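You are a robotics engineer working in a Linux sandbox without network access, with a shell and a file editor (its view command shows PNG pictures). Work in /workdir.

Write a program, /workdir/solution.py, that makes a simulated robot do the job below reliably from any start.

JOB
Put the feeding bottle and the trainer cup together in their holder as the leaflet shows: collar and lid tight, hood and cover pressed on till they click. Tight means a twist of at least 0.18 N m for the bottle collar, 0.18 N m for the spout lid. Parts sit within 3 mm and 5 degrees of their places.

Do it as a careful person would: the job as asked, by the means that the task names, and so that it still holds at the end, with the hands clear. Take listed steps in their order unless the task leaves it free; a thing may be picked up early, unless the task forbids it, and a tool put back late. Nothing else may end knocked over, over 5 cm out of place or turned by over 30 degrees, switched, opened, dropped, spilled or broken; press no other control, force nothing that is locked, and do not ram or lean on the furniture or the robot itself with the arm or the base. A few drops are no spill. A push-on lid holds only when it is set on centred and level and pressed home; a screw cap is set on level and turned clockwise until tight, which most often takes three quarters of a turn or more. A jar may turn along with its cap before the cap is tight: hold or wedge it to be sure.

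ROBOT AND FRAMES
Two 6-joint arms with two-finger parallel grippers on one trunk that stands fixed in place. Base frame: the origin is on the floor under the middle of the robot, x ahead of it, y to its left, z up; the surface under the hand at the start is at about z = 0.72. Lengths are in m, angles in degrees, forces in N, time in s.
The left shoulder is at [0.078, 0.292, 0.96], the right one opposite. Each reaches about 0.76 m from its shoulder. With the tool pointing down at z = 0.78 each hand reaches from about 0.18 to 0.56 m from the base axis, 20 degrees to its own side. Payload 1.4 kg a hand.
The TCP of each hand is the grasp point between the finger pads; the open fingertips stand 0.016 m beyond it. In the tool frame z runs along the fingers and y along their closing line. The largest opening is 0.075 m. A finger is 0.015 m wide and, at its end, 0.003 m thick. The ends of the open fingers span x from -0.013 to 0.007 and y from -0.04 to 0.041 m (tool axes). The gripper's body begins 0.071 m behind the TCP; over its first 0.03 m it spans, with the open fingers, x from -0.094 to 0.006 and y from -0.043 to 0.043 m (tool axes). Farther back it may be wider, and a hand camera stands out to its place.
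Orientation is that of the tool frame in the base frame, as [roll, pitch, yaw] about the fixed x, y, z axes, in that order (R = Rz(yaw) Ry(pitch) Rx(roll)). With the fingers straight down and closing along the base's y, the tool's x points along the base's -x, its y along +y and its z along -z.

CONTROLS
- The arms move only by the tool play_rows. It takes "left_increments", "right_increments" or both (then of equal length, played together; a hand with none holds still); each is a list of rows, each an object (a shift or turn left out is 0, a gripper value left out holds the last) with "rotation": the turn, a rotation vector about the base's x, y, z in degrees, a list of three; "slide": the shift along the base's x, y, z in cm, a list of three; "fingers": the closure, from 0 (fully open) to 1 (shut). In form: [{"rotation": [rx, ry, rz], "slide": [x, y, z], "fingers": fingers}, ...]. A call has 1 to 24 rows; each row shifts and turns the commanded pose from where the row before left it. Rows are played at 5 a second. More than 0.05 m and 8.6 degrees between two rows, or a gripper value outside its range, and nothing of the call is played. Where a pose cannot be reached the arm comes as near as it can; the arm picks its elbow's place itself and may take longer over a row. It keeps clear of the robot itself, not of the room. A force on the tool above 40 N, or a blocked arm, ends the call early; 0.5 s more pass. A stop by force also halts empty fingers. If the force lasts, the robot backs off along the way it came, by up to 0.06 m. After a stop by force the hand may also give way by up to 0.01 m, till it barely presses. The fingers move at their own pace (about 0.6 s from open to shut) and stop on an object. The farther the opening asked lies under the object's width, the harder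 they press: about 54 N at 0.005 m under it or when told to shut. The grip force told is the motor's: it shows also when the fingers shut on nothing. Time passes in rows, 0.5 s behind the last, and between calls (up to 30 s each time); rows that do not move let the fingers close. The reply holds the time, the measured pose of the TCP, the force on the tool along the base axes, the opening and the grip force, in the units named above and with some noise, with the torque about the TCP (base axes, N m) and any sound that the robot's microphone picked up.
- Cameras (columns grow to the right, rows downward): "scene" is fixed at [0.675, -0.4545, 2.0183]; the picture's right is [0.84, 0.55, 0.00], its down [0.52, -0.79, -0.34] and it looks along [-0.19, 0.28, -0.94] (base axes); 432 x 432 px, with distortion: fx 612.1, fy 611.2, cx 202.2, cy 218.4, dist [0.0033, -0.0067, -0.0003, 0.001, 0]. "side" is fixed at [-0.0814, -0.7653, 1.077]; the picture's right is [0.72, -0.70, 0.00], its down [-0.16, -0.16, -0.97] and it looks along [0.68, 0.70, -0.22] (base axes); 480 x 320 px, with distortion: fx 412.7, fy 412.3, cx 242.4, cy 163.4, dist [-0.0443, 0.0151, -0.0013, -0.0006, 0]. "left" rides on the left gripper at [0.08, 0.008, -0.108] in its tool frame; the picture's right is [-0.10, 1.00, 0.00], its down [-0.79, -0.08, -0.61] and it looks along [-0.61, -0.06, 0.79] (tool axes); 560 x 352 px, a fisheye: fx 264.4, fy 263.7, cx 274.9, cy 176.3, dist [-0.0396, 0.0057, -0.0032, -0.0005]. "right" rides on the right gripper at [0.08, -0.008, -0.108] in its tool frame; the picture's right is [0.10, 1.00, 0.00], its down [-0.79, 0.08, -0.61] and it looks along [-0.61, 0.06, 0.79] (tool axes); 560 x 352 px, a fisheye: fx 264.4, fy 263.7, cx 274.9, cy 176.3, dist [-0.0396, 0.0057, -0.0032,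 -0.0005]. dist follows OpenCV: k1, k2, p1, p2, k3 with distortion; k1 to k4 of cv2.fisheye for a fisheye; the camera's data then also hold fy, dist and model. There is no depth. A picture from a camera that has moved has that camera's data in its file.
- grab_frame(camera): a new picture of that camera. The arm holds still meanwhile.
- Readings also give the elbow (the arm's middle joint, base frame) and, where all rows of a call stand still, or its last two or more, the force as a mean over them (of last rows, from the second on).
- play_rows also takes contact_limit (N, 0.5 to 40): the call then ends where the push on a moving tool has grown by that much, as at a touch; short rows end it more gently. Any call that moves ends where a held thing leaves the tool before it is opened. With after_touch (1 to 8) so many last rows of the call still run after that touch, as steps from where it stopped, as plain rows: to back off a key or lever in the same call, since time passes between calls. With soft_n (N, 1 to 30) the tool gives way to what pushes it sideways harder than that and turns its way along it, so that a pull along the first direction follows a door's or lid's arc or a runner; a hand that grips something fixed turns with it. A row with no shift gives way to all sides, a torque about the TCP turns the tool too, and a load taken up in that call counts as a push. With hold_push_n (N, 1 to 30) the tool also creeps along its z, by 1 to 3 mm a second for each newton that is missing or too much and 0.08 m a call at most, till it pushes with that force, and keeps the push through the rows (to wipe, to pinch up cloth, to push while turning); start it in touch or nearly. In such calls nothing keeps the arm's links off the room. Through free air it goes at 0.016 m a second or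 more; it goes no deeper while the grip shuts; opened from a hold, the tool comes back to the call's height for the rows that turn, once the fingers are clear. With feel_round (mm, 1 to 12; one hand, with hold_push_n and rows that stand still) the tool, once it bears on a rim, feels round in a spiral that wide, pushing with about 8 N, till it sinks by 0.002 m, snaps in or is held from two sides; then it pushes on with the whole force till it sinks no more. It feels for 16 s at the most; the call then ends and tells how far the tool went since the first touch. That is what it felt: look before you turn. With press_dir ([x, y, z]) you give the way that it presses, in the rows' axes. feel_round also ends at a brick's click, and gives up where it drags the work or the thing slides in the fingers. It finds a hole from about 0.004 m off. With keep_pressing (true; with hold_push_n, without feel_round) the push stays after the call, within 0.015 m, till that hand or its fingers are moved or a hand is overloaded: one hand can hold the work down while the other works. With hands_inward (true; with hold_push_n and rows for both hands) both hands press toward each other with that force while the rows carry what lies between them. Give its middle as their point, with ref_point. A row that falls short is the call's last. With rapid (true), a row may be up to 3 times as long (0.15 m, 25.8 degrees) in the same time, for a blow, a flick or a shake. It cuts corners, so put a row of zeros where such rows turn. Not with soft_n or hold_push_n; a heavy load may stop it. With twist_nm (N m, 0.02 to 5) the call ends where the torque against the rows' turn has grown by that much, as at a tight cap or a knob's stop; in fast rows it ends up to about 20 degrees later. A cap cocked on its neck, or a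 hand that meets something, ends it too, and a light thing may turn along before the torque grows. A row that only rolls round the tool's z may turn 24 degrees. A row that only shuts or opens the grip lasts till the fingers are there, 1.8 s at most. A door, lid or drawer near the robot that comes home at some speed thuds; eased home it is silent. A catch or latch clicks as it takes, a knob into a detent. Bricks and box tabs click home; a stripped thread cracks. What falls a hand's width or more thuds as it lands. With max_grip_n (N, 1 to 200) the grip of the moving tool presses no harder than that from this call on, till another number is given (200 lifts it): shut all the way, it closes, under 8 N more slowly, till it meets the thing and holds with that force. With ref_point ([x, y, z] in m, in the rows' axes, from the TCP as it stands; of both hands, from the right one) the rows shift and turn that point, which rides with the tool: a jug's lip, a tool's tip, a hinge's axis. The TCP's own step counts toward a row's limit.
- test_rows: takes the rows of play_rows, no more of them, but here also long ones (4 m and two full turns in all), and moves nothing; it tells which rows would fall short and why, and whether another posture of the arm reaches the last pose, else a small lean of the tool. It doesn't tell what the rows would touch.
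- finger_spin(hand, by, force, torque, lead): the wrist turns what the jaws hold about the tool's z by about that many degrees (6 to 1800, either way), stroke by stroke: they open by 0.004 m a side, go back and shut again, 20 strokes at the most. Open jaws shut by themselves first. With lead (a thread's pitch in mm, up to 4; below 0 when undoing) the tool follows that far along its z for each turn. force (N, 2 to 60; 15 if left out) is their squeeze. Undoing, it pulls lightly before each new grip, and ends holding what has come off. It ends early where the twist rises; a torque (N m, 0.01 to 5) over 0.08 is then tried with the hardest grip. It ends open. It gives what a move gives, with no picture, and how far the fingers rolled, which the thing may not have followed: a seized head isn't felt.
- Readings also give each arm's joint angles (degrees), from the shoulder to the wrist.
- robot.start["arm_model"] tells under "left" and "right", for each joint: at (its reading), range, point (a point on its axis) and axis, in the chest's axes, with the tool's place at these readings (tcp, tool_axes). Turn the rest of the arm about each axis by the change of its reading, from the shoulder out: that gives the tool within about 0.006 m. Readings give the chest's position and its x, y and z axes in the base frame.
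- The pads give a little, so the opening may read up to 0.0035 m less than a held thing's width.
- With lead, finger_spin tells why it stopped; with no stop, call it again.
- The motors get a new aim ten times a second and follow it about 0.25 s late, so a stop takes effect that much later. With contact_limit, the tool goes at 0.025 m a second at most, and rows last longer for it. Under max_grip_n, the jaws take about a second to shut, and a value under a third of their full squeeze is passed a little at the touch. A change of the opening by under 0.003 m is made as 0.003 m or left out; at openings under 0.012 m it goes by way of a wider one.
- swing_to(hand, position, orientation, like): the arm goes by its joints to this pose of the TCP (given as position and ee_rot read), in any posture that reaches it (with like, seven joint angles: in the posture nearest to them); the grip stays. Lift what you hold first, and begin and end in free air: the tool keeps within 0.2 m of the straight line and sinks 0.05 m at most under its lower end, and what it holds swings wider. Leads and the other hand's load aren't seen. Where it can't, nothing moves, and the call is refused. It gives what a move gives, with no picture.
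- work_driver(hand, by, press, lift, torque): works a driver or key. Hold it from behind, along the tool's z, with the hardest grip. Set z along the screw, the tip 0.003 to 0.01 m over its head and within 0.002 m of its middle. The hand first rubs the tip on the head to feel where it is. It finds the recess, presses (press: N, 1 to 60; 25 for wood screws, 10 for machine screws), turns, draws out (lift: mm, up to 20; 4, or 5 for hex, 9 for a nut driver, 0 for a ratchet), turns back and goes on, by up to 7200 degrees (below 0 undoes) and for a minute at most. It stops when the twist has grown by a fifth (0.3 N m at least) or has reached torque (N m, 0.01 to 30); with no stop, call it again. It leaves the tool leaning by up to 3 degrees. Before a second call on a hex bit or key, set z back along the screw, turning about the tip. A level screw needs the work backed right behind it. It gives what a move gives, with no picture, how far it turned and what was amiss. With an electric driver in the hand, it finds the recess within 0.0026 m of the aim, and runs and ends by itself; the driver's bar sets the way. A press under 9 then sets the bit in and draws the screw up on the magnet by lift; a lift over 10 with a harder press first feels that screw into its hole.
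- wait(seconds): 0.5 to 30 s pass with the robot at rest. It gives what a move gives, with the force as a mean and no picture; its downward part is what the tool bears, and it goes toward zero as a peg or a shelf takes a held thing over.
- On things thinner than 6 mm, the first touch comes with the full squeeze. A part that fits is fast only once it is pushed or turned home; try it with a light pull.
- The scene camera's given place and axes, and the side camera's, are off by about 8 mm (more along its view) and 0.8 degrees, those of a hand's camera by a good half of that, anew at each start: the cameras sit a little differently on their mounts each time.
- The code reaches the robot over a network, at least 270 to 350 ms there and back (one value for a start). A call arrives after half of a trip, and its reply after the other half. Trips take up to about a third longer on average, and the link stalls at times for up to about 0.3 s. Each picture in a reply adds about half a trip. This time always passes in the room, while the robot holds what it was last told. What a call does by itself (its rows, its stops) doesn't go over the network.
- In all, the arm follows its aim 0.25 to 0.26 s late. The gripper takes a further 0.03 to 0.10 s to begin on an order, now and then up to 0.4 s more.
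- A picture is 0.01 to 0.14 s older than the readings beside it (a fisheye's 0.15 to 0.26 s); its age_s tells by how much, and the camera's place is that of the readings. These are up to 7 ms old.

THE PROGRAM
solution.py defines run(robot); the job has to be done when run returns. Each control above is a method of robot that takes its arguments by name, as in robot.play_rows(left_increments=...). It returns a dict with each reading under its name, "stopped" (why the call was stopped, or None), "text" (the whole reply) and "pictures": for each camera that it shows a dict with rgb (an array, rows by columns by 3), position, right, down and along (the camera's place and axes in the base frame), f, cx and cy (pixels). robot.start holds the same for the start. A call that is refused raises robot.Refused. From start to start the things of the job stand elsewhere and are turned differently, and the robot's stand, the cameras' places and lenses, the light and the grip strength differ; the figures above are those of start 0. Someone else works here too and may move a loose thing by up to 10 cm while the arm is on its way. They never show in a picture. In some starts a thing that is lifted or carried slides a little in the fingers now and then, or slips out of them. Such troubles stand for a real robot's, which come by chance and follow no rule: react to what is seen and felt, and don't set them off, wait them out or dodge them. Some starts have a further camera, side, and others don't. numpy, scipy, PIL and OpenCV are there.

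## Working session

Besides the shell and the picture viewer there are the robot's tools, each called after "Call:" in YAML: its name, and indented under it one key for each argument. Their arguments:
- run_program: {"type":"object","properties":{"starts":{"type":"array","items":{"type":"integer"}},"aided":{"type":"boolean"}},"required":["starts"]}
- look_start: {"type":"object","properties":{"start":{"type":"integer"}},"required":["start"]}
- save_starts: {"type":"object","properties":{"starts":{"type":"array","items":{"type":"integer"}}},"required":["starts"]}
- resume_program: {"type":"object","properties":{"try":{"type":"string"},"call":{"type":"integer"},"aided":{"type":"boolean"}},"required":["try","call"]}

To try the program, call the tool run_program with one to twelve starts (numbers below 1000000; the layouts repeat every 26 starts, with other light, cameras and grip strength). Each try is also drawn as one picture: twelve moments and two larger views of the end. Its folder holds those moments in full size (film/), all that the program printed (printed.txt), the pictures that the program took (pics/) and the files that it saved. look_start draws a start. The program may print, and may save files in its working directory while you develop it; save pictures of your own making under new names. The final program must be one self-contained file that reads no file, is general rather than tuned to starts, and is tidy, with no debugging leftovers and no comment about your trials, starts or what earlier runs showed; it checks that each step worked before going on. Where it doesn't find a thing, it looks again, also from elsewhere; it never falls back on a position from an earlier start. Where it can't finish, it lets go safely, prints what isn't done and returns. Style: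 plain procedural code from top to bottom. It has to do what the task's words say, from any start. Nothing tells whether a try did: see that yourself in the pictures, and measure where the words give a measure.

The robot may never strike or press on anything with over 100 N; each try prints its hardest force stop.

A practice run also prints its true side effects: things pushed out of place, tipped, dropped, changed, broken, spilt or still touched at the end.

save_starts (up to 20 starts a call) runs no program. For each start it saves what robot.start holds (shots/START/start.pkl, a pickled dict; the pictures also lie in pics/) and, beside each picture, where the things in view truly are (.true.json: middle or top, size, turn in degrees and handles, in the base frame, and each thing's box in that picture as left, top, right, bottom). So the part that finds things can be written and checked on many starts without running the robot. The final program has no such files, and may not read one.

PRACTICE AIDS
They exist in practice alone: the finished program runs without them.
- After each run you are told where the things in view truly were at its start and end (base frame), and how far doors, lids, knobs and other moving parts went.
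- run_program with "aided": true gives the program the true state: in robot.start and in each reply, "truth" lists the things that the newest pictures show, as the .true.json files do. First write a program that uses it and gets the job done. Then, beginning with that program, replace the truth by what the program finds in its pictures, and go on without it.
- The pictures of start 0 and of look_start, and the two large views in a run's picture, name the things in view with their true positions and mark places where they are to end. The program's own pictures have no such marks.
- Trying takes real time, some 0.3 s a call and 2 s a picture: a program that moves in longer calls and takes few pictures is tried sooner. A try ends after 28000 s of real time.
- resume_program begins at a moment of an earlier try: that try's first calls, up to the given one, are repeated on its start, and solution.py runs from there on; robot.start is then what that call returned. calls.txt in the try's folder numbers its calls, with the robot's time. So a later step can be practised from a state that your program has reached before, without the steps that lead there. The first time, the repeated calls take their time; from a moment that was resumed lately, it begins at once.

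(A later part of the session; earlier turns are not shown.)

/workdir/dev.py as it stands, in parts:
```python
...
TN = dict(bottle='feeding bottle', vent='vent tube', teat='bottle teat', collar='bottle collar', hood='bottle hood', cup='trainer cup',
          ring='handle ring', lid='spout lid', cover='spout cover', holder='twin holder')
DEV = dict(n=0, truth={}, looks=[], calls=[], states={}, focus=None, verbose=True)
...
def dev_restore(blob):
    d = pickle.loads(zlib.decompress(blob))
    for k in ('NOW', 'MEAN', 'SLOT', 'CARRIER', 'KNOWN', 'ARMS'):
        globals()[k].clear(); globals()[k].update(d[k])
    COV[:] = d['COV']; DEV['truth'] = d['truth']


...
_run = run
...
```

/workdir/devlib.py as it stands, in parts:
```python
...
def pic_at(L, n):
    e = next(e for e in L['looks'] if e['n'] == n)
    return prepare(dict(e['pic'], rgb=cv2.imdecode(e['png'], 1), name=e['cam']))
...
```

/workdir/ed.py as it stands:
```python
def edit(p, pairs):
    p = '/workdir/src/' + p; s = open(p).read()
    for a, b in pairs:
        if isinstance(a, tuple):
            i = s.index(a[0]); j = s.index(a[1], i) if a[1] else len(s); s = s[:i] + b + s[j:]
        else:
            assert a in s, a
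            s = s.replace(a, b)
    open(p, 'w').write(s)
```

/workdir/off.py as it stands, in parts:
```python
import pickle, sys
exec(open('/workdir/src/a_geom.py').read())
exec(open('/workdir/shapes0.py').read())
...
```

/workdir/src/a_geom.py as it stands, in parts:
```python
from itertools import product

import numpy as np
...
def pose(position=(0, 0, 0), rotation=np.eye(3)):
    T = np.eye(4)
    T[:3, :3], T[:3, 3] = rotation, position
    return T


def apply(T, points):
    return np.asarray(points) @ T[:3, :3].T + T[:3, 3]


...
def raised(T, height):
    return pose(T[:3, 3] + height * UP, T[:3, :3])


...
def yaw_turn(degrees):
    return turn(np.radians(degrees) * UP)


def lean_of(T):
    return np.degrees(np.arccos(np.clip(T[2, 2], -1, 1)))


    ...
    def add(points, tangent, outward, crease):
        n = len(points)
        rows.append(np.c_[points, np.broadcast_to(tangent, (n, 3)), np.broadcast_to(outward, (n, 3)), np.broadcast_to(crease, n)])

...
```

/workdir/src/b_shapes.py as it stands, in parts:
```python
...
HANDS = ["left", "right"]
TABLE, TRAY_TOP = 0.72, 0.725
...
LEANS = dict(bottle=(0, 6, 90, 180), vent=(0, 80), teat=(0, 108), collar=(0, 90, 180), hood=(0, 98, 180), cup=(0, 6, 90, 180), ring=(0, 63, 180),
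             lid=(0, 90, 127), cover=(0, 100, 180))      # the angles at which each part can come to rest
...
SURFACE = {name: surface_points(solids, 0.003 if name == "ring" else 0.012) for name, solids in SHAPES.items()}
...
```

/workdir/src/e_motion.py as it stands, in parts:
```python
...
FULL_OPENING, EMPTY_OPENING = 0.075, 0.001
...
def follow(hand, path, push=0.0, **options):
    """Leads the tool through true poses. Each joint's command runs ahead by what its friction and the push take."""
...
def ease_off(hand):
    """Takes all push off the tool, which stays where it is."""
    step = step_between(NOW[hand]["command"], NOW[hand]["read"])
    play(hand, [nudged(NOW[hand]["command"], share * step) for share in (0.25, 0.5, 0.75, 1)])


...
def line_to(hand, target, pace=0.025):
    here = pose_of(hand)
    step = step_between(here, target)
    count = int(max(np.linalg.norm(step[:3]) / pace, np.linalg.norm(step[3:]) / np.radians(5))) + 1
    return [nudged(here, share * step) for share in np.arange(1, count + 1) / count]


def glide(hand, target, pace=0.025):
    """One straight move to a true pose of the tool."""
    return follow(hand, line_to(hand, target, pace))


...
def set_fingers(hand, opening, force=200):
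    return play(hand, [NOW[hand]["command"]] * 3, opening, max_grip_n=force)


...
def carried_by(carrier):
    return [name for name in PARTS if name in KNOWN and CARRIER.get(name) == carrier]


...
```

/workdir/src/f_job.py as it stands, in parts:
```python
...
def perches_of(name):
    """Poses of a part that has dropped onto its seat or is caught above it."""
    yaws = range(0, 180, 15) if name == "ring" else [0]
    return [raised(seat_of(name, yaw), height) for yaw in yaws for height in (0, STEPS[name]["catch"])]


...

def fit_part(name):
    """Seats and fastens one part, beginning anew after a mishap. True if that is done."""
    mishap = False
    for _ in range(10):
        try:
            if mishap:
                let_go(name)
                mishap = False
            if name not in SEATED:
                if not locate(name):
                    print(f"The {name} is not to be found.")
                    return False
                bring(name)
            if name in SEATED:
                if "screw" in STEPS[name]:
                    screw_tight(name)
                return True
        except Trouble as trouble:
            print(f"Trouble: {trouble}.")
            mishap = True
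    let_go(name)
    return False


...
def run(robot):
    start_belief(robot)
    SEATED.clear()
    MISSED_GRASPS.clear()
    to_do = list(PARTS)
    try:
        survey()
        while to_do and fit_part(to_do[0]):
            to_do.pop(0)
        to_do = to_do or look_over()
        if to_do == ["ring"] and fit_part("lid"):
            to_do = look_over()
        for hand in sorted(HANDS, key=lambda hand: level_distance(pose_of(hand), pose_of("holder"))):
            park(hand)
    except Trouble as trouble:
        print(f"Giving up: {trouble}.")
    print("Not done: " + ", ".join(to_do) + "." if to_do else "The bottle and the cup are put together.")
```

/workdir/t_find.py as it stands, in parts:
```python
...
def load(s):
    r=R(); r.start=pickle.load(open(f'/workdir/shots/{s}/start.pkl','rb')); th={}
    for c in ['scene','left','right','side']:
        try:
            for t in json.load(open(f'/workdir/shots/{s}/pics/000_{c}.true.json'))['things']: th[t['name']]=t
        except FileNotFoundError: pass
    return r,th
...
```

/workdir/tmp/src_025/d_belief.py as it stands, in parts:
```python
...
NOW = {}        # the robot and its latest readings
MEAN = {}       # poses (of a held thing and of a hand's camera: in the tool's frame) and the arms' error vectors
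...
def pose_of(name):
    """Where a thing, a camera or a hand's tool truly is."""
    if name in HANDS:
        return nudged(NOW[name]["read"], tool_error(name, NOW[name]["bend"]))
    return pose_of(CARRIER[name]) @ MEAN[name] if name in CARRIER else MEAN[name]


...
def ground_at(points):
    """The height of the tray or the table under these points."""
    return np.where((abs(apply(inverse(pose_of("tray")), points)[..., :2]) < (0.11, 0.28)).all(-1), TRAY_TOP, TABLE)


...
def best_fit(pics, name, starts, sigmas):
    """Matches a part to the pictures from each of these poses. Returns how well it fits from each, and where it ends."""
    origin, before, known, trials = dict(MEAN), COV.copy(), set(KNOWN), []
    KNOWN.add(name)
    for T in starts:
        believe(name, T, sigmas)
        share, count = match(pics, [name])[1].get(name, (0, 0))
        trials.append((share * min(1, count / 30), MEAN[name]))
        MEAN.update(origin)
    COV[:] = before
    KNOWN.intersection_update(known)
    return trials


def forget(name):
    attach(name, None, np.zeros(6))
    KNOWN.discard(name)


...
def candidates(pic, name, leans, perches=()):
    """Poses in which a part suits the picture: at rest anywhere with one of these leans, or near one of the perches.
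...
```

```bash
cd /workdir && cat > /tmp/e7.py <<'E'
import sys; sys.path.insert(0,'/workdir')
from ed import edit
edit('d_belief.py', [
('''    """Matches a part to the pictures from each of these poses. Returns how well it fits from each, and where it ends."""''',
 '''    """Matches a part to the pictures from each of these poses. Returns for each how well it fits above ground, and where it ends."""'''),
('''        trials.append((share * min(1, count / 30), MEAN[name]))
''', '''        points = apply(pose_of(name), SURFACE[name])
        sunk = (ground_at(points) - points[:, 2]).max()
        trials.append((share * min(1, count / 30) - 60 * max(0, sunk - 0.002), MEAN[name]))
'''),
])
E
python3 /tmp/e7.py; cat > t27.py <<'E'
# replays every examine of the given runs offline
from devlib import *
import io, contextlib
for run in sys.argv[1:]:
  for d in sorted(glob.glob(f'/workdir/runs/{run}*')):
    L = pickle.load(open(d + '/log.pkl', 'rb')); text = open(d + '/printed.txt').read()
    for n, name in re.findall(r'== #(\d+) examine (\w+)', text):
        ns = [e['n'] for e in L['looks'] if e['n'] > int(n)][:2]; trials = []; out = []
        for k in ns:
            dev_restore(L['states'][k]); pic = pic_at(L, k); forget(name)
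            again = [(score + share, T, sigmas) for score, first, sigmas in trials for share, T in best_fit([pic], name, [first], sigmas) if share > 0.55]
            trials = again or candidates(pic, name, LEANS[name], perches_of(name))
            out.append([(round(float(s), 2), round(lean_of(T))) for s, T, _ in sorted(trials, key=lambda t: -t[0])[:3]])
        t = DEV['truth'][TN[name]]
        ok = trials and abs(lean_of(max(trials, key=lambda t: t[0])[1]) - (t.get('tilt') or 0)) < 12
        print('  ' if ok else 'XX', d[-11:], n, name, 'true', t.get('tilt'), *out, flush=True)
E
(python3 t27.py 029_start0 029_start2 029_start29 > tmp/o1.txt 2>&1 &) ; timeout 570 python3 t27.py 029_start4 029_start7 > tmp/o2.txt 2>&1; cat tmp/o1.txt tmp/o2.txt | cut -c1-150
```

```text
   /029_start0 35 bottle true 90 [(0.87, 90)] [(1.82, 90)]
   /029_start0 107 vent true 80 [(0.9, 79)] [(1.9, 80)]
   /029_start0 191 teat true 0 [(0.99, 0)] [(1.98, 0)]
   /029_start0 321 collar true 0 [(0.83, 0), (0.68, 180)] [(1.72, 0), (1.54, 180)]
   /029_start0 350 collar true 180 [(0.75, 180), (0.65, 91)] [(1.74, 180)]
   /029_start0 376 collar true 90 [(0.79, 92)] [(1.68, 89)]
   /029_start0 537 hood true 0 [(1.0, 0), (0.7, 101), (0.7, 105)] [(2.0, 0)]
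   /029_start0 606 cup true 0 [(0.98, 0), (0.9, 0), (0.9, 0)] [(1.95, 0), (1.87, 0), (1.87, 0)]
   /029_start0 668 ring true 0 [(0.96, 0)] [(1.92, 0)]
   /029_start0 746 lid true 0 [(0.97, 0)] [(1.92, 0)]
   /029_start0 892 cover true 0 [(1.0, 0), (0.58, 102), (0.55, 116)] [(2.0, 0), (1.23, 88)]
   /029_start2 31 bottle true 0 [(0.98, 0), (0.91, 0), (0.9, 0)] [(1.94, 0), (1.87, 1), (1.86, 1)]
   /029_start2 89 vent true 0 [(0.98, 1)] [(1.93, 1)]
   /029_start2 157 teat true 0 [(0.97, 0)] [(1.95, 0)]
   /029_start2 214 collar true 0 [(0.89, 0), (0.65, 180)] [(1.72, 0), (1.4, 180)]
   /029_start2 369 hood true 0 [(1.0, 0), (0.81, 101), (0.61, 97)] [(1.99, 0)]
   /029_start2 442 cup true 78 [(0.84, 78), (0.63, 90)] [(1.8, 78), (1.36, 91)]
   /029_start2 489 cup true 0 [(0.97, 0), (0.9, 1), (0.9, 1)] [(1.94, 0), (1.87, 1), (1.87, 1)]
   /029_start2 551 ring true 0 [(0.98, 0)] [(1.96, 0)]
   /029_start2 621 lid true 0 [(0.92, 0)] [(1.79, 0)]
   /029_start2 767 cover true 0 [(0.98, 0), (0.63, 105), (0.59, 93)] [(1.94, 0), (1.27, 84)]
   029_start29 37 bottle true 0 [(0.77, 0), (0.68, 1), (0.68, 0)] [(1.65, 0), (1.56, 0), (1.56, 0)]
XX 029_start29 99 vent true 23 [] []
XX 029_start29 113 vent true 22 [] [(0.69, 5)]
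XX 029_start29 135 vent true 22 [] []
XX 029_start29 143 vent true 22 [] []
XX 029_start29 151 vent true 22 [] []
XX 029_start29 172 vent true 22 [] []
   /029_start4 36 bottle true 0 [(0.93, 0), (0.85, 0), (0.85, 0)] [(1.91, 0), (1.83, 0), (1.83, 0)]
   /029_start4 97 vent true 82 [(0.92, 80)] [(1.87, 81)]
   /029_start4 170 teat true 0 [(1.0, 0)] [(2.0, 0)]
   /029_start4 250 collar true 0 [(0.86, 0), (0.63, 180)] [(1.75, 0), (1.51, 180)]
   /029_start4 431 hood true 0 [(1.0, 0), (0.76, 104), (0.63, 98)] [(2.0, 0)]
   /029_start4 505 cup true 86 [(0.83, 86)] [(1.69, 87)]
   029_start40 30 bottle true 0 [(0.88, 0), (0.81, 0), (0.81, 0)] [(1.85, 0), (1.78, 0), (1.78, 0)]
   029_start40 130 cup true 0 [(0.91, 0), (0.83, 1), (0.82, 1)] [(1.82, 0), (1.75, 0), (1.74, 0)]
   029_start40 203 ring true 63 [(0.9, 62)] [(1.87, 63)]
   029_start40 230 ring true 63 [(0.89, 63)] [(1.86, 64)]
   029_start40 269 ring true 55 [(0.89, 55)] [(1.84, 55)]
   029_start40 324 ring true 0 [(0.83, 1), (0.83, 1), (0.83, 1)] [(1.81, 0), (1.81, 0), (1.81, 0)]
   029_start40 346 lid true 0 [(0.96, 0)] [(1.91, 0)]
   029_start40 516 cover true 0 [(1.0, 0), (0.56, 95)] [(2.0, 0)]
   /029_start7 33 bottle true 0 [(0.89, 0), (0.82, 0), (0.81, 0)] [(1.84, 0), (1.77, 0), (1.76, 0)]
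   /029_start7 90 vent true 0 [(0.99, 0)] [(1.97, 0)]
   /029_start7 158 teat true 0 [(1.0, 0)] [(1.99, 0)]
   /029_start7 243 collar true 0 [(0.86, 0), (0.68, 180)] [(1.7, 0), (1.56, 180)]
   /029_start7 270 collar true 180 [(0.75, 180), (0.58, 0)] [(1.71, 180), (1.29, 0)]
   /029_start7 295 collar true 90 [(0.81, 91)] [(1.71, 89)]
   /029_start7 453 hood true 0 [(1.0, 0), (0.73, 98), (0.66, 99)] [(2.0, 0)]
   /029_start7 530 cup true 91 [(0.92, 91), (0.7, 92)] [(1.9, 91), (1.39, 85)]
   /029_start7 563 cup true 90 [(0.92, 89), (0.68, 90)] [(1.9, 90), (1.33, 89)]
   /029_start7 587 cup true 0 [(0.98, 0), (0.91, 0), (0.91, 0)] [(1.97, 0), (1.9, 0), (1.9, 0)]
   /029_start7 651 ring true 78 [(0.9, 79)] [(1.84, 78)]
   /029_start7 680 ring true 60 [(0.88, 60)] [(1.85, 60)]
   /029_start7 707 ring true 60 [(0.89, 61)] [(1.86, 60)]
```

```bash
cd /workdir && cat > /tmp/e8.py <<'E'
import sys; sys.path.insert(0,'/workdir')
from ed import edit
edit('a_geom.py', [('from itertools import product\n', 'from contextlib import suppress\nfrom itertools import product\n')])
edit('f_job.py', [
('def fit_part(', '''def give_up(hand):
    """The last resort: lowers what the hand holds till it touches, opens the fingers and lifts them."""
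    for name in carried_by(hand):
        gap = apply(pose_of(name), SURFACE[name])[:, 2].min() - TABLE
        follow(hand, line_to(hand, raised(pose_of(hand), -gap), 0.01), pressing=True, contact_limit=10)
    ease_off(hand)
    set_fingers(hand, FULL_OPENING)
    glide(hand, raised(pose_of(hand), 0.08), 0.01)


def fit_part('''),
('''        print(f"Giving up: {trouble}.")
''', '''        print(f"Giving up: {trouble}.")
        for hand in HANDS:
            with suppress(Trouble):
                give_up(hand)
'''),
])
E
python3 /tmp/e8.py; cat > s7.py <<'E'
_hover = hover_over_seat; DONE = set(); RNG = np.random.default_rng(1)
def hover_over_seat(name, hand, yaw):
    if name in ('bottle', 'teat', 'cup', 'cover') and name not in DONE:
        DONE.add(name)
        a, d, t = RNG.uniform(0, 360), RNG.uniform(0.02, 0.08), RNG.uniform(-12, 12)
        if name in ('cup', 'cover'): a = RNG.uniform(190, 350)
        MEAN['holder'] = pose(yaw_turn(a) @ (d, 0, 0)) @ MEAN['holder'] @ pose(rotation=yaw_turn(t))
        print('NOTE SHIFT', name, round(a), round(1000 * d), round(t))
    return _hover(name, hand, yaw)
def script():
    global RNG
    RNG = np.random.default_rng(int(abs(NOW['reply']['left_position'][0] * 1e4 + NOW['reply']['right_position'][1] * 3e4)))
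    _run(NOW['robot'])
E
python3 build.py dev s7.py
```

```text
(no output)
```

Call:
run_program:
  starts: [55,66,68]
  aided: true

```text
start 55: the program ran to its end; ended at 377 s after 198 calls; force stops 0; side effects: none; picture: runs/030_start55/film.png
truly, at the start (base frame, m): feeding bottle middle [0.534, 0.118, 0.789], turned -90.0 degrees; vent tube middle [0.554, 0.0, 0.77], turned -90.0 degrees; bottle teat middle [0.432, 0.115, 0.746], turned -90.0 degrees; trainer cup middle [0.538, -0.165, 0.77], turned -90.0 degrees; handle ring middle [0.52, -0.316, 0.746], turned -132.0 degrees; bottle collar middle [0.432, 0.198, 0.737], turned -90.0 degrees; bottle hood middle [0.534, 0.202, 0.747], turned -90.0 degrees; spout lid middle [0.432, -0.178, 0.749], turned -90.0 degrees; spout cover middle [0.414, -0.265, 0.742], turned -90.0 degrees; right pink door pivot pin middle [0.408, 0.649, 0.866], slid to -0.0 (shut 0.0, open 0.008); twin holder middle [0.452, -0.03, 0.736], turned -90.0 degrees; drying tray middle [0.482, -0.03, 0.752], turned -90.0 degrees; loose right pink cabinet door middle [0.592, 0.677, 0.855], turned 132.0 degrees; screwdriver middle [0.618, 0.401, 0.733], turned 42.0 degrees
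truly, at the end (base frame, m): feeding bottle middle [0.452, 0.022, 0.794], turned -101.0 degrees; vent tube middle [0.452, 0.022, 0.825], turned -75.0 degrees; bottle teat middle [0.402, 0.067, 0.737], turned -140.0 degrees; trainer cup middle [0.538, -0.165, 0.77], turned -90.0 degrees; handle ring middle [0.537, -0.333, 0.736], turned -140.0 degrees; bottle collar middle [0.432, 0.198, 0.737], turned -90.0 degrees; bottle hood middle [0.534, 0.202, 0.747], turned -90.0 degrees; spout lid middle [0.432, -0.178, 0.749], turned -90.0 degrees; spout cover middle [0.414, -0.265, 0.742], turned -90.0 degrees; right pink door handle screw middle [0.441, 0.633, 0.884], turned to 0.0 degrees (shut 0.0, open 720.0); right pink door pivot pin middle [0.408, 0.649, 0.866], slid to -0.0 (shut 0.0, open 0.008); screwdriver middle [0.58, -0.519, 0.731], turned 84.0 degrees; screwdriver middle [0.618, 0.401, 0.733], turned 42.0 degrees; drying tray middle [0.482, -0.03, 0.752], turned -90.0 degrees; twin holder middle [0.452, -0.03, 0.736], turned -90.0 degrees; leaflet middle [0.714, -0.242, 0.853], turned -90.0 degrees
truly, parts that move: right pink door pivot pin slides from 0 (shut) to 8 (open) mm: -0 at the start, -0 to -0 on the way, -0 at the end; right pink door handle screw turns from 0 (shut) to 720 (open) degrees: 0 at the start, 0 to 0 on the way, 0 at the end; right teal door pivot pin slides from 0 (shut) to 8 (open) mm: -0 at the start, -0 to -0 on the way, -0 at the end; left teal door pivot pin slides from 0 (shut) to 8 (open) mm: -0 at the start, -0 to -0 on the way, -0 at the end; left teal door handle screw turns from 0 (shut) to 720 (open) degrees: -0 at the start, -0 to -0 on the way, -0 at the end; left pink door pivot pin slides from 0 (shut) to 8 (open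) mm: -0 at the start, -0 to -0 on the way, -0 at the end; left orange cabinet door turns from 0 (shut) to 150 (open) degrees: 0 at the start, 0 to 0 on the way, 0 at the end; loose left panel upper front barb slides from 0 (shut) to 4 (open) mm: -0 at the start, -0 to -0 on the way, -0 at the end

start 66: the program ran to its end; ended at 1328 s after 784 calls; force stops 0; side effects: none; picture: runs/030_start66/film.png
truly, at the start (base frame, m): feeding bottle middle [0.534, 0.218, 0.789], turned -90.0 degrees; vent tube middle [0.554, 0.1, 0.77], turned -90.0 degrees; bottle teat middle [0.432, 0.215, 0.746], turned -90.0 degrees; trainer cup middle [0.538, -0.065, 0.77], turned -90.0 degrees; handle ring middle [0.523, -0.219, 0.746], turned 43.0 degrees; bottle collar middle [0.432, 0.298, 0.737], turned -90.0 degrees; bottle hood middle [0.534, 0.302, 0.747], turned -90.0 degrees; spout lid middle [0.432, -0.078, 0.749], turned -90.0 degrees; spout cover middle [0.414, -0.165, 0.742], turned -90.0 degrees; twin holder middle [0.452, 0.07, 0.736], turned -90.0 degrees; drying tray middle [0.482, 0.07, 0.752], turned -90.0 degrees; screwdriver middle [0.58, -0.419, 0.731], turned 84.0 degrees; cabinet top panel middle [0.234, -0.765, 0.74], turned -94.0 degrees; screwdriver middle [0.618, 0.501, 0.733], turned 42.0 degrees; microfibre cloth middle [0.765, 0.22, 0.726], its own corners [[0.659, 0.259, 0.723], [0.681, 0.122, 0.732], [0.786, 0.289, 0.728], [0.846, 0.319, 0.724]], 62% lying open
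truly, at the end (base frame, m): feeding bottle middle [0.452, 0.122, 0.794], turned 22.0 degrees; vent tube middle [0.453, 0.122, 0.825], turned 52.0 degrees; bottle teat middle [0.453, 0.121, 0.882], turned -5.0 degrees; trainer cup middle [0.452, 0.017, 0.775], turned 58.0 degrees; handle ring middle [0.452, 0.017, 0.777], turned 89.0 degrees; bottle collar middle [0.452, 0.122, 0.859], turned 166.0 degrees; bottle hood middle [0.452, 0.122, 0.888], turned -63.0 degrees; spout lid middle [0.452, 0.017, 0.826], turned 100.0 degrees; spout cover middle [0.452, 0.017, 0.841], turned -83.0 degrees; screwdriver middle [0.58, -0.419, 0.731], turned 84.0 degrees; screwdriver middle [0.618, 0.501, 0.733], turned 42.0 degrees; leaflet middle [0.716, -0.161, 0.853], turned -93.0 degrees; twin holder middle [0.452, 0.069, 0.736], turned -91.0 degrees; drying tray middle [0.482, 0.07, 0.752], turned -90.0 degrees
truly, parts that move: right teal door handle screw turns from 0 (shut) to 720 (open) degrees: 0 at the start, 0 to 0 on the way, 0 at the end; left teal door pivot pin slides from 0 (shut) to 8 (open) mm: -0 at the start, -0 to -0 on the way, -0 at the end; left teal door handle screw turns from 0 (shut) to 720 (open) degrees: -0 at the start, -0 to -0 on the way, -0 at the end; left pink door pivot pin slides from 0 (shut) to 8 (open) mm: -0 at the start, -0 to -0 on the way, -0 at the end; left orange cabinet door turns from 0 (shut) to 150 (open) degrees: 0 at the start, 0 to 0 on the way, 0 at the end; loose left panel upper front barb slides from 0 (shut) to 4 (open) mm: -0 at the start, -0 to -0 on the way, -0 at the end; right orange cabinet door turns from 0 (shut) to 150 (open) degrees: 0 at the start, 0 to 0 on the way, 0 at the end; left orange door handle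 screw turns from 0 (shut) to 720 (open) degrees: 0 at the start, 0 to 0 on the way, 0 at the end

start 68: the program ran to its end; ended at 1123 s after 673 calls; force stops 0; side effects: none; picture: runs/030_start68/film.png
truly, at the start (base frame, m): feeding bottle middle [0.534, 0.168, 0.789], turned -90.0 degrees; vent tube middle [0.554, 0.05, 0.77], turned -90.0 degrees; bottle teat middle [0.432, 0.165, 0.746], turned -90.0 degrees; trainer cup middle [0.538, -0.115, 0.77], turned -90.0 degrees; handle ring middle [0.521, -0.272, 0.746], turned 126.0 degrees; bottle collar middle [0.432, 0.248, 0.737], turned -90.0 degrees; bottle hood middle [0.534, 0.252, 0.747], turned -90.0 degrees; spout lid middle [0.432, -0.128, 0.749], turned -90.0 degrees; spout cover middle [0.414, -0.215, 0.742], turned -90.0 degrees; right pink door pivot pin middle [0.408, 0.699, 0.866], slid to -0.0 (shut 0.0, open 0.008); screwdriver middle [0.58, -0.469, 0.731], turned 84.0 degrees; screwdriver middle [0.618, 0.451, 0.733], turned 42.0 degrees; loose right pink cabinet door middle [0.592, 0.727, 0.855], turned 132.0 degrees; cabinet top panel middle [0.234, -0.815, 0.74], turned -94.0 degrees
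truly, at the end (base frame, m): feeding bottle middle [0.453, 0.072, 0.794], turned 15.0 degrees; vent tube middle [0.453, 0.073, 0.825], turned 37.0 degrees; bottle teat middle [0.453, 0.073, 0.882], turned -24.0 degrees; trainer cup middle [0.453, -0.032, 0.775], turned 31.0 degrees; handle ring middle [0.454, -0.032, 0.777], turned -90.0 degrees; bottle collar middle [0.453, 0.072, 0.859], turned 158.0 degrees; bottle hood middle [0.453, 0.072, 0.888], turned -69.0 degrees; spout lid middle [0.453, -0.032, 0.826], turned -147.0 degrees; spout cover middle [0.453, -0.032, 0.841], turned -67.0 degrees; screwdriver middle [0.58, -0.469, 0.731], turned 84.0 degrees; screwdriver middle [0.618, 0.451, 0.733], turned 42.0 degrees; leaflet middle [0.715, -0.21, 0.853], turned -90.0 degrees; drying tray middle [0.482, 0.02, 0.752], turned -90.0 degrees; twin holder middle [0.453, 0.019, 0.736], turned -91.0 degrees; loose right pink cabinet door middle [0.592, 0.727, 0.855], turned 132.0 degrees
truly, parts that move: right pink door pivot pin slides from 0 (shut) to 8 (open) mm: -0 at the start, -0 to -0 on the way, -0 at the end; left teal door handle screw turns from 0 (shut) to 720 (open) degrees: -0 at the start, -0 to -0 on the way, -0 at the end; left teal door pivot pin slides from 0 (shut) to 8 (open) mm: -0 at the start, -0 to -0 on the way, -0 at the end; left pink door pivot pin slides from 0 (shut) to 8 (open) mm: -0 at the start, -0 to -0 on the way, -0 at the end; left orange cabinet door turns from 0 (shut) to 150 (open) degrees: 0 at the start, 0 to 0 on the way, 0 at the end; right orange cabinet door turns from 0 (shut) to 150 (open) degrees: 0 at the start, 0 to 0 on the way, 0 at the end; left orange door handle screw turns from 0 (shut) to 720 (open)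 degrees: 0 at the start, 0 to 0 on the way, 0 at the end; loose right panel upper rear barb slides from 0 (shut) to 4 (open) mm: -0 at the start, -0 to -0 on the way, -0 at the end
```

```bash
cd /workdir; python3 summ.py 030 | sed -E 's/examine [a-z]+ \[[^]]*\]//g' | cut -c1-1500
```

```text
030_start55 #198  | bottle l22 !!#30 SHIFT bottle 208 73 5 !!#37 holder 0.1696136214800262 0.9664014146772768 [ 0.1 0. -0. 0. 0. -0.1]. | vent l30. | teat l22 L#127 !!#131 SHIFT teat 130 25 5. thud0.8#148 !!#152 teat is not seen on its seat. !!#167  !!#171  !!#177  !!#181  !!#197 The teat is not to be found. !!#198 Not done: teat, collar, hood, cup, ring, lid, cover.
030_start66 #784  | bottle l22 !!#32 SHIFT bottle 133 38 2 !!#40 holder 0.20925610448608747 0.9776833156216792 [ 0. -0. 0. 0. 0. -0.] !!#40 slide bottle 2 0.76 0.76 [-4.4 -0.5 3.1 0.1 -2.8 -0. ]. | vent l22. | teat l22 !!#131 SHIFT teat 97 39 -11 !!#138 holder 0.4007341694707862 0.9281565270559462 [ 0. -0. 0. -0. 0. 0.2] !!#155 slide teat 2 0.89 0.89 [ 1.3 0. -0.8 -0.7 7.5 0.4] d-1.7/8.8 d0.2/1.0. | collar l22. t6:0.23 t7:0.24 t8:0.26 t9:0.32 | hood l22. snap20.8 | cup r22 !!#420 cup has been moved. | cup r30 !!#440 SHIFT cup 241 75 -5 !!#447 left hand was stopped: out of reach. !!#471 holder 0.14093959731543623 0.8780332056194126 [ 0. 0.1 -0. -0. 0. 0.1] !!#474  !!#476  | cup r22. | ring r30 !!#529 ring is not where it was. !!#537  !!#539  | ring r54 !!#550 slide ring 1 0.90 0.90 [-0.2 0.1 1.8 0.4 -1.2 2.4] !!#586  !!#589  | lid r22. t4:0.30 h-58 h-1 | cover r22 !!#728 SHIFT cover 333 46 1 !!#736 holder 0.14971209213051823 0.8925233644859814 [-0. 0. -0. -0. -0. -0.]. snap15.6 !!#783 final ['vent', 'teat'] [] -0.7 !!#784 OK
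030_start68 #673  | bottle l22 !!#34 SHIFT bottle 174 63 -10 !!#40 holder 0.16867067468269875 0.9805246422893482 [ 0.1 -0. -0. 0. 0. 0.2]. | vent l22. | teat l22 !!#123 SHIFT teat 337 39 10 !!#129 holder 0.1286826955638334 0.9444444444444444 [-0. 0. -0. 0. 0. -0.2] d0.3/0.4. | collar l22. t6:0.36 | hood l22. snap20.2 | cup r22 !!#368 SHIFT cup 344 33 -10 !!#375 holder 0.15117177440123616 0.9654028436018957 [-0. 0. -0. -0. -0. 0.2]. | ring r22 !!#410 ring is not where it was. !!#419  !!#421  | ring r54 !!#444 slide ring 2 0.87 0.88 [ 1.9 -0.9 0.5 0.9 -0.3 -2.7] !!#460  !!#462  | lid r30. t5:0.26 t6:0.29 h-6 h0 | cover r22 !!#617 SHIFT cover 203 76 12 !!#625 holder 0.34830633284241524 0.8958051420838973 [ 0.1 0. -0. 0. -0. -0.2]. snap17.7 !!#671 final ['vent', 'teat'] [] 0.7 !!#673 OK
```

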